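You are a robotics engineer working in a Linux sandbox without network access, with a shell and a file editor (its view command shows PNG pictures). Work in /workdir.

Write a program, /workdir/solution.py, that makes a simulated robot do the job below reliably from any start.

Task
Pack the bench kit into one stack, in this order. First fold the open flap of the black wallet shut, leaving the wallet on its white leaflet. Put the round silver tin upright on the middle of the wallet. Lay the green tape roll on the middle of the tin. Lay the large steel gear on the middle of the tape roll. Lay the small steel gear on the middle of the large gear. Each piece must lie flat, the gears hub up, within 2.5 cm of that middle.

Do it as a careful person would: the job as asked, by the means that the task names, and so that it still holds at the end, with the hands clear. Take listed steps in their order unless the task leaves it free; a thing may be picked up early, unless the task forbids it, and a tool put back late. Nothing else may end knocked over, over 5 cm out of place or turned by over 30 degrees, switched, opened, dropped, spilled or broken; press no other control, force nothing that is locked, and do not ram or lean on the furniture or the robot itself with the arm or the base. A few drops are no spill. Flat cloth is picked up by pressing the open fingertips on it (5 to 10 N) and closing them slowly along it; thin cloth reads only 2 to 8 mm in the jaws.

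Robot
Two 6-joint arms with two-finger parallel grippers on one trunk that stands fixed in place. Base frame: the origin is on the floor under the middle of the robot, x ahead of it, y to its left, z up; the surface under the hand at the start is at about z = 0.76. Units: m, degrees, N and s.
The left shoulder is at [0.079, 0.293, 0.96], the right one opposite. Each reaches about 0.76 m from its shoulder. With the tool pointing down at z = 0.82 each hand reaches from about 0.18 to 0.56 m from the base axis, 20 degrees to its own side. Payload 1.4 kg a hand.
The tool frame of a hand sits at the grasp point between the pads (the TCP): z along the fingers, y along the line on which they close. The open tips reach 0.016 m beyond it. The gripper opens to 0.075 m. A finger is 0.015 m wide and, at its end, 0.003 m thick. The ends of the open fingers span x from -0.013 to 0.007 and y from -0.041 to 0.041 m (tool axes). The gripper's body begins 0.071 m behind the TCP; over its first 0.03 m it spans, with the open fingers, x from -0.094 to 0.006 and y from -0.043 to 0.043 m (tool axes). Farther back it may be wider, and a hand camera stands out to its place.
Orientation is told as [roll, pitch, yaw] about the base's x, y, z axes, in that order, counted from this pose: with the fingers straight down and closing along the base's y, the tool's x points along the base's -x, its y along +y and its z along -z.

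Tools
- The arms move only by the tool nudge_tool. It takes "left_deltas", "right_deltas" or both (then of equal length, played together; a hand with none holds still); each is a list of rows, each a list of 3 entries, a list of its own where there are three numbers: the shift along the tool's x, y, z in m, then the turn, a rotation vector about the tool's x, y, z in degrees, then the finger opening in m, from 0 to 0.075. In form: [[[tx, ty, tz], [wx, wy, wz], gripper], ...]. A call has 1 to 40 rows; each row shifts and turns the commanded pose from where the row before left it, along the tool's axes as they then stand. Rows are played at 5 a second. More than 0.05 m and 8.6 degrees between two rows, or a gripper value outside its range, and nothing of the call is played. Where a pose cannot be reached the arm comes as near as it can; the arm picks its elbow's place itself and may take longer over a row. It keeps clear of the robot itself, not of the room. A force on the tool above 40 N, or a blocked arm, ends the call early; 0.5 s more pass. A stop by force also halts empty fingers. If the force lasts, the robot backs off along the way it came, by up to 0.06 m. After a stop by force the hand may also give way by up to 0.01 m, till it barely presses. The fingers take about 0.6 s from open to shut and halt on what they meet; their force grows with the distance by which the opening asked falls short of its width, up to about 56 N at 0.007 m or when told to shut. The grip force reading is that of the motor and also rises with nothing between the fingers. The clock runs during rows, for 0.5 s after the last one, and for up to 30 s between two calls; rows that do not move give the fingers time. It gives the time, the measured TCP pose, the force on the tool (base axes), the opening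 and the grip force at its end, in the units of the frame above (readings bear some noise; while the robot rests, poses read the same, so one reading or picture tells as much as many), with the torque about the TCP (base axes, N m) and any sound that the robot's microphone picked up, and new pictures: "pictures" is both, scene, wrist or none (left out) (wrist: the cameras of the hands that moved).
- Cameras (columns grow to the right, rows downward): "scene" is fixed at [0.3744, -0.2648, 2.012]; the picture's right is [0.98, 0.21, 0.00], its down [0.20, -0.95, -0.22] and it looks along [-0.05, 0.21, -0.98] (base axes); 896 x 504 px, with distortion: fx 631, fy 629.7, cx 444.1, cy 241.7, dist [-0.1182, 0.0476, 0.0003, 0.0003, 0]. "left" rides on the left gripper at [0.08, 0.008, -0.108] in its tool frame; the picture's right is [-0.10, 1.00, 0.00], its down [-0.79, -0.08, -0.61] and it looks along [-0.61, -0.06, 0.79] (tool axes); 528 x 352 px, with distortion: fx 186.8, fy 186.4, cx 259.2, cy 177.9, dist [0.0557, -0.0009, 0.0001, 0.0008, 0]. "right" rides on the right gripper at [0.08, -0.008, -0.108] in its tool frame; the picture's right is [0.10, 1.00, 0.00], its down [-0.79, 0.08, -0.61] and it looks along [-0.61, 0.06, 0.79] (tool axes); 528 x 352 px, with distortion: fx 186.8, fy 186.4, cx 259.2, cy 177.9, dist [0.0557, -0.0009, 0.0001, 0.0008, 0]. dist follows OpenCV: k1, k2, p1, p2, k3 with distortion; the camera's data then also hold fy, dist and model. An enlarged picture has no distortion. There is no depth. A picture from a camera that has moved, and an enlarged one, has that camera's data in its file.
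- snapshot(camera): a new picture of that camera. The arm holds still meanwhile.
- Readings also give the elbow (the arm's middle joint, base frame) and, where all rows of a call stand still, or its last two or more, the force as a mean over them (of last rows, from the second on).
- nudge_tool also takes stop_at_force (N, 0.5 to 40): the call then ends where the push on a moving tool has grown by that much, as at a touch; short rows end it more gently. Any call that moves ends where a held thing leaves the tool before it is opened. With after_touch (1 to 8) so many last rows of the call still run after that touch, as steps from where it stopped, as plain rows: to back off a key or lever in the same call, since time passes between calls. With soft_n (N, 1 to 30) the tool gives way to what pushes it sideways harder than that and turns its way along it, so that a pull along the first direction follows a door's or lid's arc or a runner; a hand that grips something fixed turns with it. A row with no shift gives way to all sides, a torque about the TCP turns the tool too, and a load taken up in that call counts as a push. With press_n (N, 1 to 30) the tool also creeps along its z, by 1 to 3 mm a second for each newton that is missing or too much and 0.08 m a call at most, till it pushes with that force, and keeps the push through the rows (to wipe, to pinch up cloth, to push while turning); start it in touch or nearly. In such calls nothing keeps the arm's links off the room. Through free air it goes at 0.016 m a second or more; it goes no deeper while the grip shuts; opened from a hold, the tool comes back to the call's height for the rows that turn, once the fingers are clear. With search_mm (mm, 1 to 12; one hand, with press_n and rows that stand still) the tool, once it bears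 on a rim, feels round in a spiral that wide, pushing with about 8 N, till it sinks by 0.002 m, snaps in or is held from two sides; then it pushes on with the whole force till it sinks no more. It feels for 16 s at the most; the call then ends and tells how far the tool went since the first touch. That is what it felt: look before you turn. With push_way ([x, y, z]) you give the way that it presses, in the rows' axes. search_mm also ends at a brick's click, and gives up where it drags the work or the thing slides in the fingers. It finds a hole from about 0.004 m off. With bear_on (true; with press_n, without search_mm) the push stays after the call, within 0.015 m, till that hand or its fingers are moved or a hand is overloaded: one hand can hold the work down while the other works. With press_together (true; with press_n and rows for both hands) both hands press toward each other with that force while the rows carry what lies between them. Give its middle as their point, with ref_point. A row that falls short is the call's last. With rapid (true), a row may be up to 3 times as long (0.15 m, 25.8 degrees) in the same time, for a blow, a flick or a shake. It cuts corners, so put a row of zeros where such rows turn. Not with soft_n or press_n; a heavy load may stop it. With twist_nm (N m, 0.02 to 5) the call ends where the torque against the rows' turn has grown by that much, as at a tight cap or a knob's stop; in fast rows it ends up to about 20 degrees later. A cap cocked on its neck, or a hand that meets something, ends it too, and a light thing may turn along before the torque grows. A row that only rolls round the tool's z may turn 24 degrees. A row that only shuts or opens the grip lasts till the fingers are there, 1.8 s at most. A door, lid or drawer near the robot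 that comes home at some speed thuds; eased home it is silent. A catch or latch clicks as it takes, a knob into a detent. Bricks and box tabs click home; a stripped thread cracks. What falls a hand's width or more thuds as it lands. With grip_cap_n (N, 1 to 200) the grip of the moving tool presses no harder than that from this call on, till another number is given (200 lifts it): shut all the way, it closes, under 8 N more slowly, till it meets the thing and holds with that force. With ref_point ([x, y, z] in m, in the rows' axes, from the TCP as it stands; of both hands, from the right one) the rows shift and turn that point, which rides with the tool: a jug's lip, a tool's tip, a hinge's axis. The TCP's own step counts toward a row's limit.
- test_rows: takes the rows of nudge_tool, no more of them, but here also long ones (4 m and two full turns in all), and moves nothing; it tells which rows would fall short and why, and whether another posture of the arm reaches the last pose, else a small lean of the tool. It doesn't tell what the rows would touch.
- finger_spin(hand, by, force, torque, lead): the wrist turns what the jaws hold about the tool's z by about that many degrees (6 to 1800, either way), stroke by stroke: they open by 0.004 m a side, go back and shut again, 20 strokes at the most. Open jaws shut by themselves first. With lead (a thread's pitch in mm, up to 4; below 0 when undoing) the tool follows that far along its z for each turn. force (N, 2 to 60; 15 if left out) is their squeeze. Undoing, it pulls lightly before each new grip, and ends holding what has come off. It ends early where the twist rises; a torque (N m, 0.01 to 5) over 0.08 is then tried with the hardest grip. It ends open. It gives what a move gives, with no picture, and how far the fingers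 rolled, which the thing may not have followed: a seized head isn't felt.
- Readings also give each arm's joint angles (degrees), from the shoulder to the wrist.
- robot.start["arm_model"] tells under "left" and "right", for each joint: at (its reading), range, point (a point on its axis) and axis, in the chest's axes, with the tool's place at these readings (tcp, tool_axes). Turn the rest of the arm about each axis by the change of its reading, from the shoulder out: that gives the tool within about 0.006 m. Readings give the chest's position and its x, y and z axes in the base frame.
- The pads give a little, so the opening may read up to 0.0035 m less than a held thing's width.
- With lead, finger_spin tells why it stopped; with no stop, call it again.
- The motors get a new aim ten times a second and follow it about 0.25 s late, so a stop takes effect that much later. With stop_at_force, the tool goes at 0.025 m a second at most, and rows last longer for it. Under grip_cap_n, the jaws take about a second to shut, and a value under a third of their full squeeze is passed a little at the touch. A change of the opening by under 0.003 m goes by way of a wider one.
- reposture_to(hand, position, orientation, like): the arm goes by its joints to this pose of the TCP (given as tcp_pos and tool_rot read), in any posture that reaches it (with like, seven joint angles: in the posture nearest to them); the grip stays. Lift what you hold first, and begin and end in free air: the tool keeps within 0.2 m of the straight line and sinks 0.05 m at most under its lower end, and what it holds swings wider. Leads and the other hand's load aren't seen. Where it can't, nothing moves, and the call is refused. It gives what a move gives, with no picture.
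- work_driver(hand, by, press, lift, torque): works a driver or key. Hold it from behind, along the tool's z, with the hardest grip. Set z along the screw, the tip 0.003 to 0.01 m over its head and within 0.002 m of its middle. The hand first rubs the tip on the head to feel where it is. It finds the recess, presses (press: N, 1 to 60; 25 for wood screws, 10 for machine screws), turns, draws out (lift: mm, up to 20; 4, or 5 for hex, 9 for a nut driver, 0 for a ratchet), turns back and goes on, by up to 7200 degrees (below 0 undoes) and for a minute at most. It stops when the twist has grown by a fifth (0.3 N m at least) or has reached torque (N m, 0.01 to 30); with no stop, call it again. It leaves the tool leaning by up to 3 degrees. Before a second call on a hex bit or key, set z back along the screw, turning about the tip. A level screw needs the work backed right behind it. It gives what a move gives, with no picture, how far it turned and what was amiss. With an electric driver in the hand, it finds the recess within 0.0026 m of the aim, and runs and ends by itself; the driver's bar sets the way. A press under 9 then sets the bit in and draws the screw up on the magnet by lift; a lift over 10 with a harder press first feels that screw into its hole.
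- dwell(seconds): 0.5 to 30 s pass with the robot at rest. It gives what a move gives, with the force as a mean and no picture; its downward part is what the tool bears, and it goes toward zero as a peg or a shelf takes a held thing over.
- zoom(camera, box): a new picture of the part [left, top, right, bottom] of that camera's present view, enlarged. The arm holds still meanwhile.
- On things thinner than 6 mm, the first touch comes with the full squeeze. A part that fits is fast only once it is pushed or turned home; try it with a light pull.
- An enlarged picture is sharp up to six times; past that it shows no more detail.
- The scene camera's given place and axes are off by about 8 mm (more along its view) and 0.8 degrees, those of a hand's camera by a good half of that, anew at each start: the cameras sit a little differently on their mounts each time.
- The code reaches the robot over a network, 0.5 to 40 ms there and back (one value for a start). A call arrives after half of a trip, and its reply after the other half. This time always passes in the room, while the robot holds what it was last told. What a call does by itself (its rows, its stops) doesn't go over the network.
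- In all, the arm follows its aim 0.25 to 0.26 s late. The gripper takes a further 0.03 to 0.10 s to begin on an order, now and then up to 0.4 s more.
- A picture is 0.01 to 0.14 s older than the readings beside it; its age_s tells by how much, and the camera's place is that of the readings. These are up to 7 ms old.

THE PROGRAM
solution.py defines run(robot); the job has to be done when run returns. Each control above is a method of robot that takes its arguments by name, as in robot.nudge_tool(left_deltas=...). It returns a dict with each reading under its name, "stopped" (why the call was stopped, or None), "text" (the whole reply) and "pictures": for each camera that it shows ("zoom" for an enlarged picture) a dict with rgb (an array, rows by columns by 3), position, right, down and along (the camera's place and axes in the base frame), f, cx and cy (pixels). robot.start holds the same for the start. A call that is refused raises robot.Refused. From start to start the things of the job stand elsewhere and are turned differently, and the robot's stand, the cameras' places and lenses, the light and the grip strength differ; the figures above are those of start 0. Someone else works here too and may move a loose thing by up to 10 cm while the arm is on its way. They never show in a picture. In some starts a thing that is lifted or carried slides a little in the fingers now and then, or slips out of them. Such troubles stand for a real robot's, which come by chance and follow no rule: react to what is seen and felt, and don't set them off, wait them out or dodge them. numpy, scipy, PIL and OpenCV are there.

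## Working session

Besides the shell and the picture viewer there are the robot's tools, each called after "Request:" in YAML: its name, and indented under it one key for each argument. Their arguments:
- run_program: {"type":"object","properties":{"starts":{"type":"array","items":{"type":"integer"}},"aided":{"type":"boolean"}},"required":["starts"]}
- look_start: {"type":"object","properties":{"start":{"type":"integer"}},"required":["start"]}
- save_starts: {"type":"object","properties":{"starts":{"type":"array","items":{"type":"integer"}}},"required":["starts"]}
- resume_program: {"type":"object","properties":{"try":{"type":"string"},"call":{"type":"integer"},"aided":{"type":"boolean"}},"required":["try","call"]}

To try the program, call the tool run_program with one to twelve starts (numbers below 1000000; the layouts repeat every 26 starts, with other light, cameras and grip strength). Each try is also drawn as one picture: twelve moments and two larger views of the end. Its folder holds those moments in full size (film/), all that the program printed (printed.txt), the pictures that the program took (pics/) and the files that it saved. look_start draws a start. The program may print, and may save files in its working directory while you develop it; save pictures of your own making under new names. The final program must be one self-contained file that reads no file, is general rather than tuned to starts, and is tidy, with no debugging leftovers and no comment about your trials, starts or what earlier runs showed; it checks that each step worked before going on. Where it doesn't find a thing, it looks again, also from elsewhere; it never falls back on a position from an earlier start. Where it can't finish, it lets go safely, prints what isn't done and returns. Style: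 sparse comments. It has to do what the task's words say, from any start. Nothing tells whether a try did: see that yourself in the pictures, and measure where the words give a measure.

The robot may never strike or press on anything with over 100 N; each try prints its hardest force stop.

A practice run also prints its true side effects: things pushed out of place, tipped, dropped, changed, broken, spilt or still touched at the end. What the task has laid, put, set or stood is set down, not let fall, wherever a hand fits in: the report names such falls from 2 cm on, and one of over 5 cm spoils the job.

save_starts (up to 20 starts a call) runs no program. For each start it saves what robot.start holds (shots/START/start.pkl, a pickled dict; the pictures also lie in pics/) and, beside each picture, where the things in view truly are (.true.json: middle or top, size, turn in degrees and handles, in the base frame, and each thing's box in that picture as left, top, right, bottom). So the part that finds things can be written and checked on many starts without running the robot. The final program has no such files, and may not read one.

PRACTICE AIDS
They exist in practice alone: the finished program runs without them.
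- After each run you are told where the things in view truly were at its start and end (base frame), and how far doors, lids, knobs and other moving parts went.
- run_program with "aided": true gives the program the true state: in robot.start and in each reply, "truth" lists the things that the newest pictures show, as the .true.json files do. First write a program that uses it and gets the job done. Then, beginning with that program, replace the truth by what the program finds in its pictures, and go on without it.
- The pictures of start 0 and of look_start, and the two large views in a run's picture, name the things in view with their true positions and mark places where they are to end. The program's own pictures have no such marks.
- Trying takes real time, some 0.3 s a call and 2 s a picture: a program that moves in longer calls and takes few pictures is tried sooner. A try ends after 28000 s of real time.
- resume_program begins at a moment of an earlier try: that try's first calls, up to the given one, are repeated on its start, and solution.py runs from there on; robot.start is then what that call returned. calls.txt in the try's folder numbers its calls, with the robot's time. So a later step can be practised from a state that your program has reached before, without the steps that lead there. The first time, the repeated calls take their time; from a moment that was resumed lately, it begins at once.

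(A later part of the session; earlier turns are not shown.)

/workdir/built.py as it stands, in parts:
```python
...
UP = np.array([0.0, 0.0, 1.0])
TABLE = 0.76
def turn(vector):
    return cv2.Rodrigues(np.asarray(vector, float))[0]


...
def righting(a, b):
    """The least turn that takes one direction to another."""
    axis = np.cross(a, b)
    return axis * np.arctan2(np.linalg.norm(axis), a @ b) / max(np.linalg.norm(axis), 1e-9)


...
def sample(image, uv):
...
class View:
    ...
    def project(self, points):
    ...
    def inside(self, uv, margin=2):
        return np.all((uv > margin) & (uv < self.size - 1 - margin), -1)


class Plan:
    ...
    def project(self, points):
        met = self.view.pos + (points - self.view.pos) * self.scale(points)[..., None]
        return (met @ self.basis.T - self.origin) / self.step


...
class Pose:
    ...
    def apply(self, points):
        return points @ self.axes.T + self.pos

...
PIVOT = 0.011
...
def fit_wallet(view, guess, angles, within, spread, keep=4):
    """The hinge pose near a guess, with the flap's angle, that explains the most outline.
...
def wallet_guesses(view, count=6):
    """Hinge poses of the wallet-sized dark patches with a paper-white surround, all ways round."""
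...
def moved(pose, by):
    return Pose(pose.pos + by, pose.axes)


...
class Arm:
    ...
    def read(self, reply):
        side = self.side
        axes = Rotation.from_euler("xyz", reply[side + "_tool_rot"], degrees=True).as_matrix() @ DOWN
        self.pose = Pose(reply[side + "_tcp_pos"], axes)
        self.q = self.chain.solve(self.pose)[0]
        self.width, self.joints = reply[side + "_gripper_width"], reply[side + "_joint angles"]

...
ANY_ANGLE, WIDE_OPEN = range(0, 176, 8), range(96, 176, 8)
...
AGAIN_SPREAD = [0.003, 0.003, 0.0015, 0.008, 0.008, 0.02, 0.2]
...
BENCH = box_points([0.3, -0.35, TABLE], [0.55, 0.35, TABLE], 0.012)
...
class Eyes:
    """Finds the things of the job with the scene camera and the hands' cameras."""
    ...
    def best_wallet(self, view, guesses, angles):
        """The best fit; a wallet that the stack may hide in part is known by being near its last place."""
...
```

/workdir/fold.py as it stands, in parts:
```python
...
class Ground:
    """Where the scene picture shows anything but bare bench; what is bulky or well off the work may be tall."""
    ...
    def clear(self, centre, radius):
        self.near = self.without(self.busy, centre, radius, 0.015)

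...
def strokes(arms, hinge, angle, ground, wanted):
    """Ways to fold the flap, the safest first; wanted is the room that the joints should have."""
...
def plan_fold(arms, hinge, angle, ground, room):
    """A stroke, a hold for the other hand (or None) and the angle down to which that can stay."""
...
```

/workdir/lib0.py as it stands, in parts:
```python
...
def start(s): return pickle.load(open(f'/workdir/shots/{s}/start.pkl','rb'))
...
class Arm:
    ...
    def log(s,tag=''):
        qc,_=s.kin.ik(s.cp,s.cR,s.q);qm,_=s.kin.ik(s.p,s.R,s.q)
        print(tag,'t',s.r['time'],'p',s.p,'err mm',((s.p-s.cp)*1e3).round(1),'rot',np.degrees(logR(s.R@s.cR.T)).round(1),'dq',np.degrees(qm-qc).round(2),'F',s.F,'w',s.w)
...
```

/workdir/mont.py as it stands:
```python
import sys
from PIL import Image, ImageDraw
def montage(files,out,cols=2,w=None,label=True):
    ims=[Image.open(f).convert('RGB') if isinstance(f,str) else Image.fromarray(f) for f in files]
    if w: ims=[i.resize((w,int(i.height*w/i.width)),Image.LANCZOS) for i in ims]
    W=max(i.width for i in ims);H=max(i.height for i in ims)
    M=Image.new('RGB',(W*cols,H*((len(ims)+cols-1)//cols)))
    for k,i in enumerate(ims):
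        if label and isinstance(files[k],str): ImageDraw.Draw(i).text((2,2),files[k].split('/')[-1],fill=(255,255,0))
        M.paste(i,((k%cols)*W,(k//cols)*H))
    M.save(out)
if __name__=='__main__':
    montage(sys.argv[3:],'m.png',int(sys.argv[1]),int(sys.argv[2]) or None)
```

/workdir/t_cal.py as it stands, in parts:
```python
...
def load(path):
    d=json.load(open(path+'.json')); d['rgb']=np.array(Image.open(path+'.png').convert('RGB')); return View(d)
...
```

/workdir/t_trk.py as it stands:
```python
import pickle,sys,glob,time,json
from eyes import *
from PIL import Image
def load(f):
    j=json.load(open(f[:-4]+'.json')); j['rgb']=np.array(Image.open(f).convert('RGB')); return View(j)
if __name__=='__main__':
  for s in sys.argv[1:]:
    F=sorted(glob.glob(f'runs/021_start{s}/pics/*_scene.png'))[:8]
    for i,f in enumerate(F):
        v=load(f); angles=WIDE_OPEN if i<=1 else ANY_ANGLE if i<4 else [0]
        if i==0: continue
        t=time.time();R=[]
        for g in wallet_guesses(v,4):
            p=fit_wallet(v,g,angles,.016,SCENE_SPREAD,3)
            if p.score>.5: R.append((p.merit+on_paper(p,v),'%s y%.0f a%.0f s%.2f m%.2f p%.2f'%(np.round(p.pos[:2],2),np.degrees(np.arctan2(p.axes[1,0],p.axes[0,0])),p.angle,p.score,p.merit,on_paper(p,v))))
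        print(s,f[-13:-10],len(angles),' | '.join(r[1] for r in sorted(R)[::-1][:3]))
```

```bash
cd /workdir && cat fold.py
```

```text
from arm import *
from wal import *
from scipy.spatial import cKDTree


class Ground:
    """Where the scene picture shows anything but bare bench; what is bulky or well off the work may be tall."""

    def __init__(self, view, wallet, spot):
        self.plan = Plan(view, np.array([0.45, 0.0, TABLE + 0.015]), 0.75, 0.003)
        sharp = np.log(self.plan.rgb.astype(np.float32) + 8)
        colour = blur(sharp, 1.0)
        slope, soft = (np.hypot(*(cv2.Sobel(image.mean(2), -1, a, 1 - a, scale=0.125) for a in (0, 1)))
                       for image in (sharp, colour))
        x, y = np.meshgrid(*(self.plan.origin[:, None] + self.plan.step * np.arange(len(slope))))
        colour -= np.median(colour[(np.hypot(x - 0.45, y) < 0.24) & (slope < 0.02) & self.plan.valid], 0)
        self.busy = ((slope > 0.07) | (colour.mean(2) < -0.7) | (np.ptp(colour, axis=2) > 0.25)).astype(np.uint8)
        faint = self.busy | (soft > 0.028) | (blur(colour[..., 2] - colour[..., 0], 1.5) > 0.085)
        bulky = cv2.morphologyEx(faint, cv2.MORPH_OPEN, cv2.getStructuringElement(cv2.MORPH_ELLIPSE, (23, 23)))
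        bulky[(x < 0.28) | (np.hypot(x, y) < 0.38)] = 0
        self.tall = self.without(self.busy.copy(), spot, 0.21, 0.035) + 1.5 * self.without(bulky, wallet, 0.23, 0.035)

    def without(self, cells, centre, radius, fade):
        """Wipe a disc from the cells and give the nearness to those that are left."""
        cell = (centre[:2] - self.plan.origin) / self.plan.step
        cv2.circle(cells, (int(cell[0]), int(cell[1])), int(radius / self.plan.step), 0, -1)
        return np.exp(-(cv2.distanceTransform(1 - cells, cv2.DIST_L2, 3) * self.plan.step / fade) ** 2)

    def clear(self, centre, radius):
        self.near = self.without(self.busy, centre, radius, 0.015)

    def risk(self, points):
        """Grows with the cluttered area that the points are over, the more the lower they are."""
        points = points[np.argsort(points[:, 2])]
        points = points[np.unique(np.floor(points[:, :2] / 0.015) @ [1, 1000], return_index=True)[1]]
        cells, height = (points[:, :2] - self.plan.origin) / self.plan.step, points[:, 2] - TABLE
        low = np.interp(height, [0.01, 0.025, 0.04, 0.06, 0.075, 0.2], [4, 1.5, 0.6, 0.45, 0.05, 0])
        high = np.interp(height, [0.2, 0.24], [0.5, 0])
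        return float(sample(self.near, cells) @ low + sample(self.tall, cells) @ high)


def flap_gap(points):
    """Distance of points, given in the flap's frame, from the flap."""
    half = np.array([LENGTH / 2, HALF_WIDTH, THICK / 2])
    return np.linalg.norm(np.maximum(np.abs(points - half * [1, 0, 1]) - half, 0), axis=-1).min()


class Stroke:
    """One way to bring the lower of two open fingers behind the flap; poses are in the hinge's frame."""
    fingers = {side: finger_points(side, OPEN) for side in (-1, 1)}

    def __init__(self, arm, axes, across, radius):
        self.arm, self.axes, self.across, self.radius = arm, axes, across, radius
        lower = -1 if axes[2, 1] > 0 else 1
        self.tip = np.array([0.001, lower * OPEN / 2, 0.016])
        self.finger = self.fingers[lower]
        self.rest = np.vstack([self.fingers[-lower][::5], BODY])

    def at(self, angle, inward=0.0):
        """The hand's pose when the finger just touches the flap at that angle; its score is the tip's gap."""
        flap, spot = flap_frame(angle), np.array([self.radius - inward, self.across, 0])
        local = (self.finger - self.tip) @ self.axes.T @ flap.axes + spot
        gap = -local[(local[:, 0] < LENGTH) & (np.abs(local[:, 1]) < HALF_WIDTH), 2].min()
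        return Pose(flap.apply(spot + (THICK + gap) * UP) - self.axes @ self.tip, self.axes, gap)

    def entry(self, angle):
        """The poses just outside the flap's outline and under the flap."""
        flap, under = flap_frame(angle), self.at(angle + 4)
        way = flap.axes @ unit(self.axes[:, 2] @ flap.axes * [1, 1, 0])
        for back in np.arange(0.02, 0.12, 0.005):
            outside = Pose(under.pos - back * way, self.axes)
            finger = outside.apply(self.finger)
            if min(flap_gap(flap.local(finger + rise * UP)) for rise in np.arange(0, 0.05, 0.01)) > 0.008:
                break
        return outside, under


def strokes(arms, hinge, angle, ground, wanted):
    """Ways to fold the flap, the safest first; wanted is the room that the joints should have."""
    found = []
    angles = np.linspace(angle, 10, 6)
    spins = (-112, -90, -70, -57, -45, 45, 57, 70, 90, 112)
    spots = ((-0.031, 0.092), (-0.031, 0.075), (-0.022, 0.086), (0, 0.086), (0.022, 0.086), (0.031, 0.075), (0.031, 0.092))
    for arm, turned, tilt, spin in product(arms, range(-80, 81, 10), (46, 54, 62, 69, 75), spins):
        axes = hinge.axes.T @ tool_axes(arm.heading(hinge.pos) + turned, tilt, spin)
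        for across, radius in spots:
            stroke = Stroke(arm, axes, across, radius)
            first = stroke.at(angle)
            if first.score > 0.022 or arm.chain.margin(hinge @ first) < 2:
                continue
            poses = [stroke.at(a) for a in angles]
            hold = min(HALF_WIDTH - abs(across), LENGTH - radius)
            slant = max(pose.score for pose in poses[:4]) / hold
            gap = min(flap_gap(flap_frame(a).local(pose.apply(stroke.rest))) for a, pose in zip(angles, poses))
            if slant > 2.2 or gap < 0.008:
                continue
            entry = [hinge @ pose for pose in stroke.entry(angle)]
            room = arm.chain.margin(*entry, *(hinge @ pose for pose in poses))
            cloud = np.vstack([pose.apply(HULL) for pose in entry] + [arm.chain.forearm(pose) for pose in entry])
            low = min(cloud[:, 2].min(), (hinge @ poses[-1]).apply(HULL)[:, 2].min()) - TABLE
            if room > 2 and low > 0.007:
                stroke.info = dict(side=arm.side, turned=turned, tilt=tilt, spin=spin, across=across, slant=round(slant, 2), gap=round(gap * 1e3), room=round(room), low=round(low * 1e3), risk=round(ground.risk(cloud), 1))  #D
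                stroke.room = room
                stroke.cost = (20 * slant ** 2 + 1000 * (0.022 - hold) + 500 * max(0, 0.02 - gap)
                               + ground.risk(cloud) + 700 * max(0, 0.03 - low)
                               + np.interp(room, [2, 10, 16], [25, 5, 0]) + 10 * max(0, wanted - room))
                found.append(stroke)
    return sorted(found, key=lambda stroke: stroke.cost)


class Pinch:
    """One way to take the flap's edge between the fingers and turn it; poses are in the hinge's frame."""

    def __init__(self, arm, slant, side, until):
        way = np.array([np.cos(slant), np.sin(slant), 0])
        axes = np.c_[np.cross(way, side * UP), side * UP, -way]
        self.arm, self.until = arm, until
        self.grip = Pose([0.078, 0, THICK / 2] + way * [0.02, 0.032, 0], axes)

    def at(self, angle):
        return flap_frame(angle) @ self.grip

    def entry(self, angle):
        """The poses just clear of the flap and astride it."""
        astride = self.at(angle)
        return moved(astride, -0.05 * astride.axes[:, 2]), astride


def plan_pinch(arm, hinge, angle, ground):
    """The safest pinch for a flap at that angle, or None."""
    plans = []
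    for slant, side, until in product(np.radians(range(-75, 76, 15)), (-1, 1), (30, 40, 50)):
        pinch = Pinch(arm, slant, side, until)
        poses = [hinge @ pose for a in np.linspace(angle + 4, until, 4) for pose in pinch.entry(a)]
        cloud = np.vstack([pose.apply(HULL) for pose in poses])
        room, low = arm.chain.margin(*poses), cloud[:, 2].min() - TABLE
        if room > 4 and low > 0.025:
            pinch.info = dict(side=arm.side, slant=round(np.degrees(slant)), flip=side, until=until, room=round(room), low=round(low * 1e3), risk=round(ground.risk(cloud), 1))  #D
            plans.append((ground.risk(cloud) + max(0, 15 - room) + 400 * max(0, 0.045 - low) + 0.4 * until, pinch))
    return min(plans, key=lambda plan: plan[0], default=(0, None))[1]


def holds(arm, hinge, ground):
    """Poses, in the hinge's frame, in which shut fingers press the wallet's base down."""
    found, points = [], hand_points(0)
    outward = np.cross(UP, hinge.pos - arm.chain.points[0]) * arm.outward
    way_out = (UP + unit(outward)) @ hinge.axes
    for turned, tilt, spin in product(range(-75, 76, 15), (15, 28, 40, 52), (-90, -45, 0, 45, 90)):
        axes = hinge.axes.T @ tool_axes(arm.heading(hinge.pos) + turned, tilt, spin)
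        for across in (-0.018, 0, 0.018):
            pose = Pose([-0.084, across, 0] - 0.016 * axes[:, 2], axes)
            placed = hinge @ pose
            room = arm.chain.margin(placed, Pose(placed.pos + 0.04 * UP, placed.axes))
            if room > 4 and (placed.apply(BODY)[:, 2] > TABLE + 0.03).all():
                pose.cloud = pose.apply(points)
                pose.leaving = np.vstack([pose.cloud[::3] + 0.025 * UP + t * way_out for t in (0, 0.04, 0.08, 0.12)])
                pose.score = (ground.risk(hinge.apply(pose.cloud)) + max(0, 12 - room) + 0.15 * max(0, 36 - room)
                              + 0.05 * tilt + 100 * abs(across))
                pose.info = (turned, tilt, spin, across, round(room))  #D
                found.append(pose)
    return sorted(found, key=lambda pose: pose.score)


def plan_fold(arms, hinge, angle, ground, room):
    """A stroke, a hold for the other hand (or None) and the angle down to which that can stay."""
    plans = []
    angles = np.r_[angle, np.arange(120, 59, -15)]
    options = strokes(arms, hinge, angle, ground, room)
    for arm, other in (arms, arms[::-1]):
        mine = [stroke for stroke in options if stroke.arm is arm][:25]
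        plans += [(stroke.cost + 60, stroke, None, angle) for stroke in mine[:1]]
        presses = holds(other, hinge, ground) if mine else []
        for hold in presses:
            hold.free = np.array([flap_gap(flap_frame(a).local(hold.cloud)) for a in angles]) > 0.015
        for stroke in mine:
            trees = [cKDTree(stroke.at(a).apply(HULL)) for a in angles]
            for hold in presses:
                least = stroke.cost + hold.score
                if least >= min(plan[0] for plan in plans):
                    break
                until = None
                for a, tree, free in zip(angles, trees, hold.free):
                    if not free or tree.query(hold.cloud, distance_upper_bound=0.03)[0].min() < 0.03:
                        break
                    if min(tree.query(hold.leaving)[0].min(), flap_gap(flap_frame(a).local(hold.leaving)) + 0.015) > 0.03:
                        until = a
                if until is not None and until <= 105:
                    plans.append((least + 0.4 * (until - 60), stroke, hold, until))
    if not plans:
        raise Failed("no hand can get behind the wallet's flap")
    return min(plans, key=lambda plan: plan[0])[1:]


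def viewpoint(arm, pose, hinge, angle, hold, ground):
    """A pose near the given one, in much the same posture, from which the hand's camera sees the wallet well."""
    shape, points = Wallet(angle), HULL[::3]
    rims = [hinge.apply(slab.apply(shape.rim[::6, :3])) for slab in shape.slabs]
    holder = hold and cKDTree(hinge.apply(hold.cloud))
    sideways, pitch = unit(pose.axes[:, 0] * [1, 1, 0]), unit(np.cross(UP, pose.axes[:, 2]))
    spin = np.sign(arm.chain.solve(pose)[0][5]) * pose.axes[:, 2]
    choices = []
    for dip, roll in product((0, 0.2, 0.4), (0, 0.35, 0.7)):
        axes = turn(dip * pitch) @ turn(roll * spin) @ pose.axes
        lowest = (points @ axes[2]).min() + pose.pos[2]
        for up, back, aside in product((0, 0.03, 0.06), (0.02, 0.06, 0.1, 0.14), (-0.04, 0, 0.04, 0.08)):
            pos = pose.pos + max(TABLE + 0.095 + up - lowest, 0.03) * UP + aside * sideways + back * np.cross(UP, pitch)
            place, shown = Pose(pos, axes), []
            camera = place @ arm.camera
            for rim in rims:
                x, y, z = camera.local(rim).T
                shown.append(((np.abs(x) < 1.1 * z) & (y > -0.74 * z) & (y < 0)).mean())
            sight = unit(rims[1].mean(0) - camera.pos)
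            facing = abs(sight @ hinge.axes @ shape.slabs[1].axes[:, 2])
            worth = (2 * sum(shown) + min(facing, 0.4) + min(-sight[2], 0.4) - 2.5 * np.linalg.norm(pos - pose.pos)
                     - 0.8 * dip - 0.3 * roll - 0.02 * ground.risk(place.apply(BODY)))
            choices.append((worth, place))
    for _, place in sorted(choices, key=lambda choice: -choice[0]):
        if arm.chain.margin(place) > 3 and not (hold and holder.query(place.apply(points))[0].min() < 0.04):
            print("viewpoint", round(_, 2), np.round((place.pos - pose.pos) * 1e3), np.round(np.degrees(turn_of(pose.axes.T @ place.axes))))  #D
            return place
    raise Failed("there is no place from which to look at the flap")
```

```bash
cd /workdir/runs/057_start202 && python3 /workdir/mont.py 3 500 d03_hand.jpg d04_peekoutside.jpg d05_peekunder.jpg d06_peekleave.jpg d10_peekoutside.jpg d11_peekunder.jpg && mv m.png /workdir/m.png; cd /workdir; python3 - <<'E'
import glob,re
# per stroke: plan and angle after
import collections
rows=[]
for f in sorted(glob.glob('runs/0[3-5]*_start*/log.txt')):
    run=int(f[5:8])
    if run<35 or run in (42,43,44,46,47,48,49,50,53,54): continue
    L=open(f).read().split('\n')
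    ang=None
    for i,l in enumerate(L):
        m=re.match(r'wallet (left|right) ([\d.]+) .*angle ([-\d.]+)',l)
        if m: ang=float(m[3])
        if l.startswith("{'side'") and 'across' in l:
            d=eval(l[:l.index('}')+1].replace('np.float64',''))
            after=None; under=None; fl=''
            for k in L[i+1:]:
                if k.startswith('under'): under=k
                if k.startswith('FAILED'): fl=k[:40]
                m=re.match(r'scene wallet .*angle ([-\d.]+)',k)
                if m: after=float(m[1]);break
            st=int(f.split('start')[1].split('/')[0])
            rows.append((st%26,run,st,ang,after,d,l[l.index('}')+1:],under,fl))
print(len(rows), sum(1 for r in rows if r[4] is not None and r[4]>70))
for r in sorted(rows,key=lambda r:r[:3]):
    if r[4] is None or r[4]>70: print(r[0],r[1],r[2],r[3],r[4],*r[5].values(),r[6],(r[7] or '')[:24],r[8])
E
```

```text
85 18
4 55 186 151.3 115.4 left -20 62 -70 0.022 0.12 50 19 32 24.0  (30, 15, -90, 0.018, 48) 60.0 under [-0.5 -0.5  1.1] [ 
5 45 161 151.8 131.9 right 10 62 -45 0.031 1.0 28 40 20 28.8  (15, 40, 45, 0, 41) 75.0 under [ 0.1 -0.4 -1.5] [ 
5 55 187 151.7 146.8 right 20 54 -45 0.031 0.98 28 13 22 30.7  (30, 40, 45, 0.018, 39) 75.0 under [ 0.8  1.4 -2.3] [ 
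5 55 187 146.6 108.4 right 20 62 -45 0.031 0.95 30 24 30 34.6  (15, 40, 45, 0.018, 40) 75.0 under [-1.1  1.1 -3.4] [ 
6 36 110 153.4 119.9 left -60 46 70 -0.031 0.66 41 18 26 34.8  None 153.4 under [-0.148  0.202  0. 
6 45 162 153.9 139.1 left -60 46 70 -0.031 0.66 41 18 25 35.0  None 153.9 under [0.2 0.6 3.5] [ 4. 
6 45 162 143.1 118.2 left -60 46 45 -0.022 0.66 43 32 32 20.3  None 143.1 under [ 0.5 -1.4  2.2] [ 
6 51 110 153.5 123.9 left -60 46 70 -0.031 0.66 41 17 26 34.9  None 153.5 under [1.4 0.4 3.4] [ 5. 
6 55 188 154.1 129.3 left -60 46 70 -0.031 0.67 41 18 25 39.5  None 154.1 under [0.8 1.  1.3] [ 6. 
6 55 188 135.1 113.4 left -70 46 45 0 0.31 38 17 35 10.4  None 135.1 under [1.1 0.1 0.2] [4.  
16 38 146 150.7 142.6 right -10 54 -57 0.031 0.74 38 48 29 34.0  (0, 28, 45, 0.018, 39) 75.0 under [-0.3 -0.4 -2.1] [ 
16 38 146 138.7 142.6 right 20 46 -57 0.022 0.54 40 26 36 22.5  (-30, 40, 90, -0.018, 62) 60.0  FAILED the hand did not meet the wallet
17 38 147 150.2 148.0 left -30 69 45 -0.031 1.04 17 6 8 83.0  (15, 40, -90, -0.018, 35) 60.0  FAILED the flap is farther off than it s
18 36 122 151.4 128.2 right -20 62 -70 0.022 0.42 42 31 26 18.4  (0, 40, 45, 0, 51) 60.0 under [-2.6 -0.9 -5.1] [ 
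20 36 124 149.9 154.1 right 10 62 -45 0.031 0.91 31 3 25 53.0  (15, 40, 45, 0, 62) 75.0  FAILED something is in the way of the ri
20 38 150 149.4 140.7 right 0 62 -45 0.031 1.25 22 11 23 38.5  (0, 40, 45, 0, 61) 75.0  FAILED the flap is farther off than it s
20 57 202 148.5 123.4 right 10 62 -45 0.031 0.91 21 12 20 49.4  (-30, 40, 90, 0, 40) 60.0 under [-1.3 -1.3 -7.3] [ 
23 38 153 150.7 125.5 left -30 62 57 -0.031 0.65 40 27 30 39.2  (15, 40, 90, 0, 21) 60.0  FAILED something is in the way of the le
```

View /workdir/m.png

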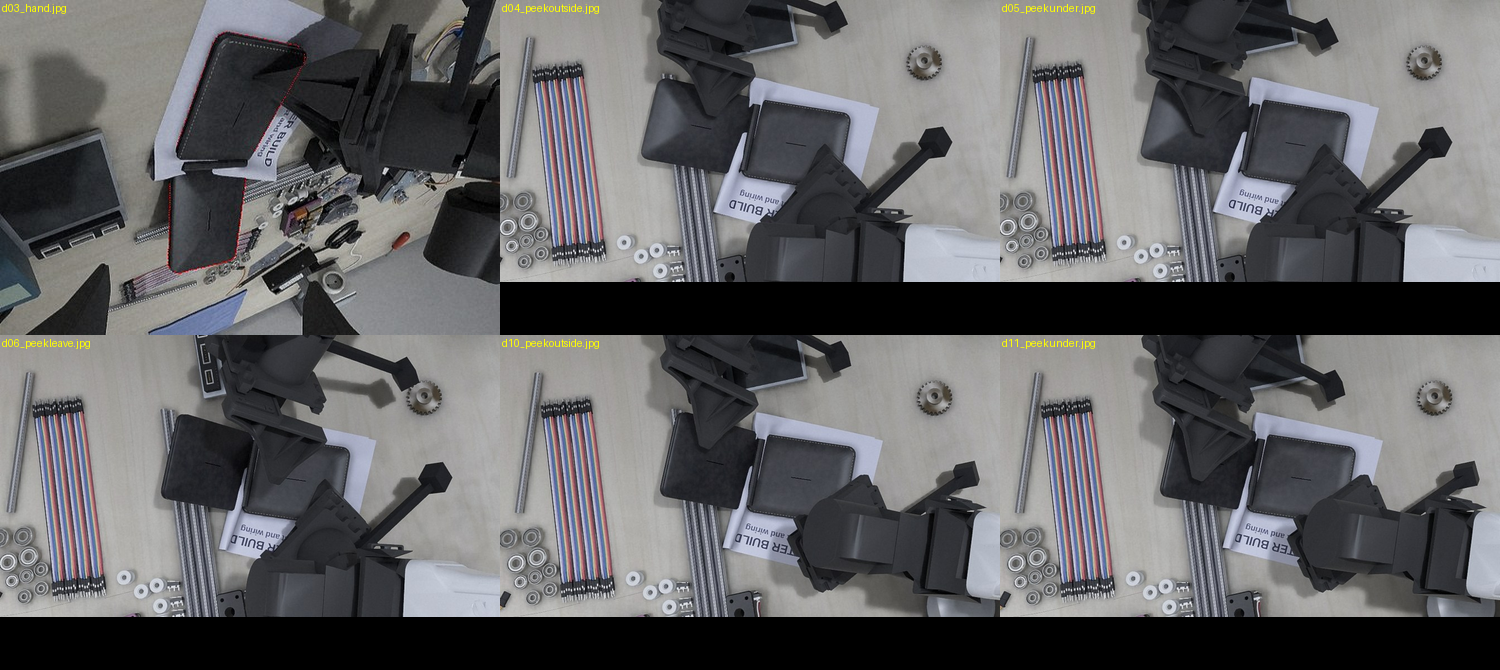

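```bash
cd /workdir; python3 - <<'E'
import glob,re
rows=[]
for f in sorted(glob.glob('runs/0[3-5]*_start*/log.txt')):
    run=int(f[5:8])
    if run<35 or run in (42,43,44,46,47,48,49,50,53,54): continue
    L=open(f).read().split('\n')
    ang=None;yaw=None
    for i,l in enumerate(L):
        m=re.match(r'wallet (left|right) ([\d.]+) .*angle ([-\d.]+)',l)
        if m: ang=float(m[3])
        m=re.match(r'scene wallet .*yaw ([-\d.]+)',l)
        if m: yaw=float(m[1])
        if l.startswith("{'side'") and 'across' in l:
            d=eval(l[:l.index('}')+1].replace('np.float64',''))
            after=None; fl='';dy=None
            for k in L[i+1:]:
                if k.startswith('FAILED'): fl='F'
                m=re.match(r'scene wallet .*yaw ([-\d.]+) angle ([-\d.]+)',k)
                if m: after=float(m[2]);dy=round(float(m[1])-yaw);break
            st=int(f.split('start')[1].split('/')[0])
            if 'None' in l[l.index('}'):] or fl: continue
            rows.append((abs(d['across']),d['slant'],st%26,st,ang,after,dy,d['room'],d['low'],d['risk']))
for r in sorted(rows): print(*r,'MISS' if r[5]>70 else '')
E
cat t_plan.py | head -40; sed -n 1,20p t_view.py
```

```text
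0 0.23 24 154 149.4 52.0 6 22 32 10.4 
0 0.27 10 114 148.8 35.7 4 28 31 10.3 
0 0.27 10 114 148.9 40.2 2 28 31 10.3 
0 0.27 10 166 149.2 34.2 1 28 30 11.7 
0 0.28 10 114 149.1 41.2 -3 28 31 11.2 
0 0.28 10 192 149.3 35.6 2 28 30 13.4 
0 0.29 10 10 149.3 29.0 4 32 31 11.6 
0.022 0.12 4 186 151.3 115.4 -5 19 32 24.0 MISS
0.022 0.16 13 13 151.3 28.5 6 36 34 6.7 
0.022 0.16 13 143 151.6 32.9 4 36 34 8.0 
0.022 0.16 13 169 151.0 27.8 11 36 35 7.6 
0.022 0.17 0 156 150.8 31.1 5 38 30 14.6 
0.022 0.17 9 165 127.1 27.9 -2 20 35 6.6 
0.022 0.19 0 182 151.3 33.3 5 36 33 23.8 
0.022 0.19 25 129 152.4 33.4 4 32 29 27.4 
0.022 0.21 8 164 148.6 36.8 4 37 33 13.1 
0.022 0.22 24 128 149.5 34.0 -1 12 34 10.2 
0.022 0.24 8 190 150.5 34.0 3 18 32 15.9 
0.022 0.25 7 163 151.3 28.7 5 36 28 34.7 
0.022 0.26 3 185 150.4 40.2 -5 37 30 39.1 
0.022 0.26 15 15 151.1 26.3 2 39 29 42.2 
0.022 0.26 15 145 151.4 44.3 -2 31 30 34.4 
0.022 0.27 1 183 150.5 32.4 -12 46 28 35.1 
0.022 0.27 11 167 150.2 19.3 6 33 30 22.4 
0.022 0.27 15 145 151.4 41.8 -1 31 30 34.9 
0.022 0.27 15 145 151.7 45.0 -1 31 30 35.1 
0.022 0.27 15 197 151.3 37.8 0 31 30 36.9 
0.022 0.28 7 189 152.3 23.6 8 47 27 37.0 
0.022 0.28 25 155 150.8 27.1 -4 33 29 19.9 
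0.022 0.31 22 204 149.8 19.4 2 44 30 25.5 
0.022 0.34 22 152 148.0 18.4 -5 39 32 23.2 
0.022 0.37 2 184 151.0 36.7 4 31 28 27.0 
0.022 0.38 8 112 148.2 36.8 5 28 33 11.1 
0.022 0.39 2 158 151.1 30.9 0 32 28 24.0 
0.022 0.39 4 108 150.0 28.7 2 34 31 29.8 
0.022 0.39 4 160 150.8 20.7 5 34 30 27.8 
0.022 0.41 1 1 150.6 21.9 0 11 30 33.9 
0.022 0.41 14 14 150.8 25.7 4 45 28 35.7 
0.022 0.41 14 144 151.3 25.3 3 45 27 36.8 
0.022 0.41 14 144 151.5 23.7 3 45 27 36.6 
0.022 0.41 18 148 150.8 32.7 -4 31 27 16.4 
0.022 0.42 18 18 151.0 40.6 0 31 26 16.6 
0.022 0.42 18 122 151.4 128.2 2 31 26 18.4 MISS
0.022 0.45 3 107 150.9 18.7 2 14 30 36.9 
0.022 0.53 16 146 138.8 37.9 -5 19 35 17.4 
0.022 0.55 12 168 151.5 21.6 -4 31 22 25.5 
0.022 0.64 5 161 137.7 15.7 0 16 36 33.8 
0.022 0.64 17 147 77.8 21.2 4 17 36 6.3 
0.022 0.69 23 153 130.1 15.5 5 20 36 14.9 
0.022 0.82 5 187 112.1 24.5 -2 16 36 5.9 
0.022 0.87 20 202 126.8 27.2 -7 17 30 37.5 
0.031 0.4 3 159 150.8 34.3 -9 44 33 32.1 
0.031 0.56 21 151 150.2 21.6 8 10 29 61.4 
0.031 0.6 12 194 151.6 26.5 -3 29 22 16.0 
0.031 0.61 23 127 152.0 26.2 1 23 28 38.8 
0.031 0.62 12 142 151.3 28.0 0 45 22 15.4 
0.031 0.64 23 205 151.6 4.0 9 24 29 39.8 
0.031 0.65 11 193 149.7 27.6 4 55 31 19.0 
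0.031 0.68 1 157 150.7 28.6 3 24 29 17.5 
0.031 0.68 1 157 150.8 27.3 -9 24 29 17.9 
0.031 0.74 16 146 150.7 142.6 6 48 29 34.0 MISS
0.031 0.75 19 149 151.6 30.4 2 12 17 53.7 
0.031 0.87 19 19 154.9 28.5 3 9 21 62.5 
0.031 0.9 20 150 149.6 21.8 1 13 18 50.6 
0.031 0.91 20 150 141.2 24.4 1 17 31 48.7 
0.031 0.91 20 202 148.5 123.4 3 12 20 49.4 MISS
0.031 0.92 20 124 149.0 25.0 3 13 20 59.6 
0.031 0.95 5 187 146.6 108.4 5 24 30 34.6 MISS
0.031 0.97 21 21 148.6 26.8 2 23 29 42.0 
0.031 0.98 5 187 151.7 146.8 4 13 22 30.7 MISS
0.031 1.0 5 161 151.8 131.9 4 40 20 28.8 MISS
0.031 1.24 17 199 149.2 15.9 1 7 9 71.0 
0.031 1.64 17 147 145.8 57.1 0 10 13 92.7 
from fold import *
from lib0 import start,truth
from mont import montage
import time,sys,pickle
np.set_printoptions(precision=3,suppress=True,linewidth=200)
class R: pass
def hinge_of(T):
    y=np.radians(T['wallet']['yaw']);return Pose(T['wallet flap']['pivot'],turn(y*UP)),T['wallet flap']['now']
def clear_wallet(g,hinge):
    for x in (-.08,-.04,0,.05): g.clear(hinge.apply(np.array([x,0,0])),.075 if x<0 else .055)
if __name__=='__main__':
  ims=[]
  for n in (3,4,6,9,12,17,24):
    r=R();r.start=start(n);D=pickle.load(open(f'runs/016_start{n}/data.pkl','rb'));T=D['T'];arms=[Arm(r,'left'),Arm(r,'right')];hinge,angle=hinge_of(T);t=time.time()
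    v=View(D['scene']);hinge=fit_wallet(v,hinge,[angle],.04,[.02,.02,.001,.01,.01,.2])
    g=Ground(v);clear_wallet(g,hinge)
    im=g.plan.rgb.copy();im[...,0]=np.maximum(im[...,0],g.busy*255)
    try:
        s,h,u=plan_fold(arms,hinge,angle,g)
        print(n,T['wallet']['yaw'],'%.0f'%s.cost,s.info,h and (h.info,round(h.score)),u,'%.1fs'%(time.time()-t))
        for P,col in [(s.entry(angle)[1].apply(hand_points(OPEN)),(0,255,0))]+([(h.cloud,(0,0,255))] if h else []):
            c=((hinge.apply(P)[:,:2]-g.plan.origin)/g.plan.step).astype(int);im[c[:,1],c[:,0]]=col
    except Failed as e: print(n,e)
    c=((hinge.pos[:2]-g.plan.origin)/g.plan.step).astype(int)
    ims.append(np.ascontiguousarray(im[max(0,c[1]-110):c[1]+110,c[0]-110:c[0]+70].transpose(1,0,2)[::-1,::-1]))
  montage(ims,'m.png',4,440)
from fold import *
from lib0 import start,truth
from t_trk import load
import time,sys,glob
np.set_printoptions(precision=3,suppress=True,linewidth=200)
class R: pass
class G:
    def risk(self,p): return 0.
    def loom(self,p): return 0.
def bench(n):
    for m in (n,n+26):
        if m>=40: continue
        T=truth(m)
        if 'measuring jug' in T and n!=6: return Pose(np.r_[T['measuring jug']['centre'][:2],0])
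        if 'stepper tester' in T and n!=6: return Pose(np.r_[np.array(T['stepper tester']['centre'][:2])+[-.21,-.3],0])
        k='brass-pinion round stepper motor'
        if k in T:
            A=turn(np.radians(T[k]['yaw']+146)*UP); return Pose(np.r_[T[k]['centre'][:2],0]+A@[-.202,-.703,0],A)
    return Pose([.44,-.53,0])
def limb(arm,pose):
```

```bash
cd /workdir; for m in vis srch wal arm fold eyes task; do cp $m.py old/${m}_ctx14.py; done
python3 - <<'E'
import re
s=open('fold.py').read()
s=s.replace('''def strokes(arms, hinge, angle, ground, wanted):
    """Ways to fold the flap, the safest first; wanted is the room that the joints should have."""''','''def strokes(arms, hinge, angle, ground, wanted, firm):
    """Ways to fold the flap, the safest first; wanted is the joints' room, firm how much a sure hold counts."""''')
s=s.replace('''stroke.cost = (20 * slant ** 2 + 1000 * (0.022 - hold) + 500 * max(0, 0.02 - gap)''','''stroke.cost = (firm * (20 * slant ** 2 + 1000 * (0.022 - hold)) + 500 * max(0, 0.02 - gap)''')
s=s.replace('def plan_fold(arms, hinge, angle, ground, room):','def plan_fold(arms, hinge, angle, ground, room, firm):')
s=s.replace('options = strokes(arms, hinge, angle, ground, room)','options = strokes(arms, hinge, angle, ground, room, firm)')
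open('fold.py','w').write(s)
E
cat t_cal.py | head -20; sed -n 1,25p lib0.py; nproc
cat > t_firm.py <<'E'
from task import *
from t_cal import load
from lib0 import start
import sys,glob,re,time
from multiprocessing import Pool
class R: pass
def one(job):
    d,k=job
    n=int(d.split('start')[1])
    r=R();r.start=start(n%26);arms=[Arm(r,'left'),Arm(r,'right')]
    fs=sorted(glob.glob(d+'/pics/*_scene.png'))[1:]
    v=load(fs[k]); v=v if isinstance(v,View) else View(v)
    uv=v.project(BENCH); v.tint=np.median(sample(v.rgb,uv[v.inside(uv)]),0)+8.
    e=Eyes(None,arms); w=e.best_wallet(v,wallet_guesses(v,8),WIDE_OPEN)
    L=open(d+'/log.txt').read() if glob.glob(d+'/log.txt') else ''
    m=re.search(r'drift \w+ \[(.*?)\]',L); drift=np.array(m[1].split(),float)/1e3 if m else np.array([.019,-.013,0])
    wallet=Pose([*w.pos[:2],TABLE+PIVOT],turn(righting(w.axes[:,2],UP))@w.axes); angle=min(150,w.angle)
    hinge=moved(wallet,drift)
    g=Ground(v,wallet.pos,wallet.pos)
    for x, radius in ((-0.08, 0.075), (-0.04, 0.075), (0, 0.055), (-0.055 * np.cos(np.radians(angle)), 0.05)): g.clear(wallet.apply(np.array([x, 0, 0])), radius)
    g.plan.origin += drift[:2]
    out=[f'{d} {k} angle {w.angle:.0f}']
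    for firm in (1,2,3,4):
        s,h,u=plan_fold(arms,hinge,angle,g,0,firm)
        out.append(f'   {firm} {s.cost:.0f} '+' '.join(map(str,s.info.values()))+f' {h and h.info} {u}')
    return '\n'.join(out)
if __name__=='__main__':
    jobs=[('runs/056_start202',0),('runs/056_start202',1),('runs/056_start202',2),('runs/055_start187',0),('runs/055_start187',1),('runs/038_start146',0),('runs/057_start199',0),('runs/038_start149',0),('runs/057_start205',0),('runs/055_start186',0),('runs/055_start188',0),('runs/038_start151',0)]
    with Pool(4) as p:
        for o in p.imap(one,jobs): print(o,flush=True)
E
time OMP_NUM_THREADS=1 timeout 500 python3 t_firm.py
```

```text
import json, sys, glob, numpy as np
from PIL import Image
import vis
from vis import *
from lib0 import rot, start
from t_fit import draw
np.set_printoptions(precision=2,suppress=True)
def load(path):
    d=json.load(open(path+'.json')); d['rgb']=np.array(Image.open(path+'.png').convert('RGB')); return View(d)
def hand_of(view, side):
    s=1 if side=='left' else -1
    r=start(0); v0=View(r['pictures'][side]); H=Pose(r[side+'_tcp_pos'],rot(r[side+'_tool_rot']))
    cam=H.inverse()@Pose(v0.pos,v0.axes)
    return Pose(view.pos,view.axes)@cam.inverse()
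if __name__=='__main__':
    for run in sorted(glob.glob('runs/03[2-9]_*/pics/')):
        for side,n in (('left','006'),('right','008')):
            try: v=load(run+n+'_zoom')
            except Exception as e: continue
            H=hand_of(v,side); p=locate_fingers(v,H,.075)
import numpy as np, json, pickle
from scipy.spatial.transform import Rotation as Rot
R0=np.diag([-1.,1,-1]); Z=np.array([0,0,1.])
def rot(rpy): return Rot.from_euler('xyz',rpy,degrees=True).as_matrix()@R0
def rpy(R): return Rot.from_matrix(R@R0).as_euler('xyz',degrees=True)
def rv(v): return Rot.from_rotvec(v).as_matrix()
def logR(R): return Rot.from_matrix(R).as_rotvec()
def tool(head,tilt,roll=0):
    return Rot.from_euler('ZYX',[head,-tilt,roll],degrees=True).as_matrix()@R0
class Kin:
    def __init__(s,start,side):
        m=start['arm_model'][side]; s.idx=[i for i in range(7) if np.linalg.norm(m['axis'][i])>.5]
        A=np.array(start['chest axes']).T; o=np.array(start['chest position'])
        s.at=np.radians(np.array(m['at'])[s.idx]); s.rng=np.radians(np.array(m['range'])[s.idx])
        s.pt=np.array(m['point'])[s.idx]@A.T+o; s.ax=np.array(m['axis'])[s.idx]@A.T
        s.ax/=np.linalg.norm(s.ax,axis=1)[:,None]
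        s.p=A@np.array(m['tcp'])+o; s.R=Rot.from_matrix(A@np.array(m['tool_axes']).T).as_matrix()
    def fk(s,q):
        R=np.eye(3);t=np.zeros(3);W=[];P=[]
        for w,p,d in zip(s.ax,s.pt,q-s.at):
            W.append(R@w);P.append(R@p+t)
            K=np.array([[0,-w[2],w[1]],[w[2],0,-w[0]],[-w[1],w[0],0]])
            E=np.eye(3)+np.sin(d)*K+(1-np.cos(d))*K@K
            t=t+R@(p-E@p);R=R@E
        p=R@s.p+t;W=np.array(W);P=np.array(P)
2multiprocessing.pool.RemoteTraceback: 
"""
Traceback (most recent call last):
  File "/workdir/t_firm.py", line 12, in one
    v=load(fs[k]); v=v if isinstance(v,View) else View(v)
  File "/workdir/t_cal.py", line 9, in load
    d=json.load(open(path+'.json')); d['rgb']=np.array(Image.open(path+'.png').convert('RGB')); return View(d)
                ~~~~^^^^^^^^^^^^^^
FileNotFoundError: [Errno 2] No such file or directory: 'runs/056_start202/pics/009_scene.png.json'
"""

The above exception was the direct cause of the following exception:

Traceback (most recent call last):
  File "/workdir/t_firm.py", line 30, in <module>
    for o in p.imap(one,jobs): print(o,flush=True)
             ~~~~~~^^^^^^^^^^
FileNotFoundError: [Errno 2] No such file or directory: 'runs/056_start202/pics/009_scene.png.json'

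real	0m0.420s
user	0m0.316s
sys	0m0.068s
```

```bash
cd /workdir; sed -i 's/load(fs\[k\])/load(fs[k][:-4])/; s/Pool(4)/Pool(2)/' t_firm.py; time OMP_NUM_THREADS=1 timeout 500 python3 t_firm.py
```

```text
runs/056_start202 0 angle 161
   1 90 right 10 62 -45 0.031 0.9 21 12 18 52.6 (-30, 40, 90, 0, 40) 60
   2 115 right 10 62 -45 0.031 0.9 21 12 18 52.6 (-30, 40, 90, 0, 40) 60
   3 134 right 20 75 -57 0.022 0.58 38 10 20 102.1 (-15, 40, -90, 0.018, 16) 60
   4 141 right 20 75 -57 0.022 0.58 38 10 20 102.1 (-15, 40, -90, 0.018, 16) 60
runs/056_start202 1 angle 168
   1 102 right 10 69 -45 0.031 0.93 34 10 18 61.3 (0, 40, 45, 0.018, 51) 75
   2 129 right 10 69 -45 0.031 0.93 34 10 18 61.3 (0, 40, 45, 0.018, 51) 75
   3 147 right 10 69 -45 0.022 0.85 25 7 8 76.0 (0, 40, 45, 0.018, 51) 75
   4 164 right 20 75 -57 0.022 0.61 37 3 20 104.4 (-15, 40, -90, 0.018, 16) 60
runs/056_start202 2 angle 172
   1 119 right 10 69 -45 0.031 0.98 20 9 10 67.8 (-30, 40, 90, 0, 27) 60
   2 147 right 10 69 -45 0.031 0.98 20 9 10 67.8 (-30, 40, 90, 0, 27) 60
   3 175 right 10 69 -45 0.031 0.98 20 9 10 67.8 (-30, 40, 90, 0, 27) 60
   4 198 right 10 75 -57 0.022 0.91 29 5 13 101.5 (0, 40, 45, 0, 45) 75
runs/055_start187 0 angle 158
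   1 58 right 20 54 -45 0.031 0.95 28 14 26 26.4 (30, 40, 45, 0.018, 39) 75
   2 86 right 30 62 -57 0.031 0.65 27 23 24 47.6 (30, 40, 45, 0.018, 39) 60
   3 96 right 30 62 -57 0.022 0.65 33 12 23 62.8 (15, 40, 45, 0, 41) 75
   4 103 right 30 69 -57 0.022 0.59 37 24 24 71.0 (15, 40, 45, 0, 41) 75
runs/055_start187 1 angle 147
   1 62 right 20 62 -45 0.031 0.95 30 21 29 33.8 (15, 40, 45, 0.018, 36) 75.0
   2 91 right 30 69 -57 0.022 0.66 34 15 26 70.3 (-15, 28, -90, 0.018, 17) 60.0
   3 100 right 30 69 -57 0.022 0.66 34 15 26 70.3 (-15, 28, -90, 0.018, 17) 60.0
   4 108 right 30 69 -57 0.022 0.66 34 15 26 70.3 (-15, 28, -90, 0.018, 17) 60.0
runs/038_start146 0 angle 159
   1 54 right -10 54 -57 0.031 0.74 37 48 30 33.6 (0, 28, 45, 0.018, 40) 75
   2 61 right 40 46 -45 0.022 0.55 42 11 23 39.2 (-30, 28, 90, 0.018, 24) 60
   3 66 right 30 54 -45 0.022 0.46 47 42 25 50.7 (0, 28, 45, 0, 47) 90
   4 71 right 30 54 -45 0.022 0.46 47 42 25 50.7 (0, 28, 45, 0, 47) 90
runs/057_start199 0 angle 143
   1 112 left -30 69 45 -0.031 1.23 14 9 17 54.1 (15, 40, -90, -0.018, 36) 60.0
   2 151 left -30 69 45 -0.031 1.23 14 9 17 54.1 (15, 40, -90, -0.018, 36) 60.0
   3 190 left -30 69 45 -0.031 1.23 14 9 17 54.1 (15, 40, -90, -0.018, 36) 60.0
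   4 229 left -30 69 45 -0.031 1.23 14 9 17 54.1 (15, 40, -90, -0.018, 36) 60.0
runs/038_start149 0 angle 157
   1 76 left -30 69 45 -0.031 0.72 39 14 20 47.1 (15, 40, -90, 0, 42) 60
   2 95 left -30 69 45 -0.031 0.72 39 14 20 47.1 (15, 40, -90, 0, 42) 60
   3 105 left -30 75 57 -0.022 0.66 36 17 19 70.9 (15, 40, -90, 0, 42) 60
   4 114 left -30 75 57 -0.022 0.66 36 17 19 70.9 (15, 40, -90, 0, 42) 60
runs/057_start205 0 angle 132
   1 22 left -30 54 45 -0.022 0.71 30 15 36 11.8 (15, 28, -90, -0.018, 48) 75.0
   2 29 left -40 62 45 -0.022 0.43 43 17 36 21.7 (30, 40, -90, 0, 60) 75.0
   3 33 left -40 62 45 -0.022 0.43 43 17 36 21.7 (30, 40, -90, 0, 60) 75.0
   4 38 left -40 69 45 -0.022 0.33 44 30 29 29.3 (30, 40, -90, -0.018, 62) 60.0
runs/055_start186 0 angle 162
   1 22 left -20 62 -70 0.022 0.12 50 19 34 22.2 (30, 15, -90, 0.018, 48) 60
   2 23 left -20 62 -70 0.022 0.12 50 19 34 22.2 (30, 15, -90, 0.018, 48) 60
   3 23 left -20 62 -70 0.022 0.12 50 19 34 22.2 (30, 15, -90, 0.018, 48) 60
   4 23 left -20 62 -70 0.022 0.12 50 19 34 22.2 (30, 15, -90, 0.018, 48) 60
runs/055_start188 0 angle 159
   1 47 left -60 46 57 -0.031 0.64 46 26 31 29.7 None 150
   2 64 left -60 46 57 -0.031 0.64 46 26 31 29.7 None 150
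   3 75 left -70 46 45 -0.022 0.68 39 10 21 36.2 None 150
   4 78 left -60 62 70 -0.022 0.32 45 23 29 69.0 None 150
runs/038_start151 0 angle 156
   1 80 left -20 75 57 -0.031 0.55 48 11 29 60.7 (15, 28, -90, -0.018, 48) 60
   2 93 left -20 75 57 -0.022 0.41 42 9 23 73.6 (30, 40, -90, 0.018, 61) 60
   3 96 left -20 75 57 -0.022 0.41 42 9 23 73.6 (30, 40, -90, 0.018, 61) 60
   4 99 left -20 75 57 -0.022 0.41 42 9 23 73.6 (30, 40, -90, 0.018, 61) 60
real	2m31.362s
user	4m37.239s
sys	0m2.355s
```

```bash
cd /workdir; cp old/fold_ctx14.py fold.py; cat > t_thr.py <<'E'
from task import *
import glob,pickle,re
np.set_printoptions(precision=2,suppress=True,linewidth=200)
good=[];bad=[]
rng=np.random.default_rng(0)
fs=sorted(glob.glob('runs/05[157]_*/r*_hand.pkl'))
for f in fs:
    kind,view,guess,name,seen,more=pickle.load(open(f,'rb'))
    if more[1]>0.01: continue
    good.append((seen.score,np.linalg.norm(seen.pos-guess.pos)*1e3,f))
    if seen.score<0.9:
        for d in (0.015,0.025,0.05):
            for a in np.arange(0,360,45):
                v=guess.axes@np.array([np.cos(np.radians(a)),np.sin(np.radians(a)),0])*d
                g=moved(guess,v); s=fit_wallet(view,g,[0],0.008,AGAIN_SPREAD,8)
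                bad.append((s.score,np.linalg.norm(s.pos-g.pos)*1e3,d,a))
good.sort()
print(len(good))
for g in good[:25]: print('%.2f %.1f %s'%g)
bad=np.array(bad)
for d in (0.015,0.025,0.05):
    b=bad[(bad[:,2]==d)&(bad[:,1]<4)]
    print(d,len(b),(bad[:,2]==d).sum(),np.sort(b[:,0])[::-1][:10])
E
time timeout 400 python3 t_thr.py
```

```text
74
0.27 1.5 runs/055_start183/r18_hand.pkl
0.72 4.6 runs/051_start164/r20_hand.pkl
0.75 0.6 runs/057_start197/r32_hand.pkl
0.76 0.7 runs/057_start197/r26_hand.pkl
0.78 0.8 runs/057_start197/r20_hand.pkl
0.79 1.0 runs/057_start197/r38_hand.pkl
0.80 1.2 runs/055_start191/r24_hand.pkl
0.80 1.0 runs/051_start145/r20_hand.pkl
0.81 0.4 runs/051_start157/r28_hand.pkl
0.81 0.9 runs/055_start191/r30_hand.pkl
0.82 2.9 runs/051_start157/r26_hand.pkl
0.86 3.2 runs/051_start166/r20_hand.pkl
0.86 2.3 runs/051_start165/r18_hand.pkl
0.87 1.9 runs/057_start197/r18_hand.pkl
0.89 1.1 runs/055_start182/r20_hand.pkl
0.89 0.8 runs/057_start197/r44_hand.pkl
0.89 1.2 runs/057_start197/r36_hand.pkl
0.89 1.5 runs/055_start191/r28_hand.pkl
0.90 2.2 runs/055_start192/r18_hand.pkl
0.90 1.1 runs/051_start145/r18_hand.pkl
0.90 0.9 runs/055_start191/r22_hand.pkl
0.90 1.4 runs/057_start197/r24_hand.pkl
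0.91 0.9 runs/051_start145/r26_hand.pkl
0.91 1.8 runs/055_start192/r20_hand.pkl
0.91 1.7 runs/057_start197/r30_hand.pkl
0.015 107 160 [0.83 0.78 0.75 0.75 0.71 0.69 0.66 0.66 0.65 0.65]
0.025 151 160 [0.85 0.83 0.81 0.8  0.77 0.7  0.67 0.66 0.63 0.63]
0.05 156 160 [0.59 0.59 0.57 0.54 0.52 0.52 0.49 0.49 0.49 0.48]
real	0m25.519s
user	0m25.703s
sys	0m0.220s
```

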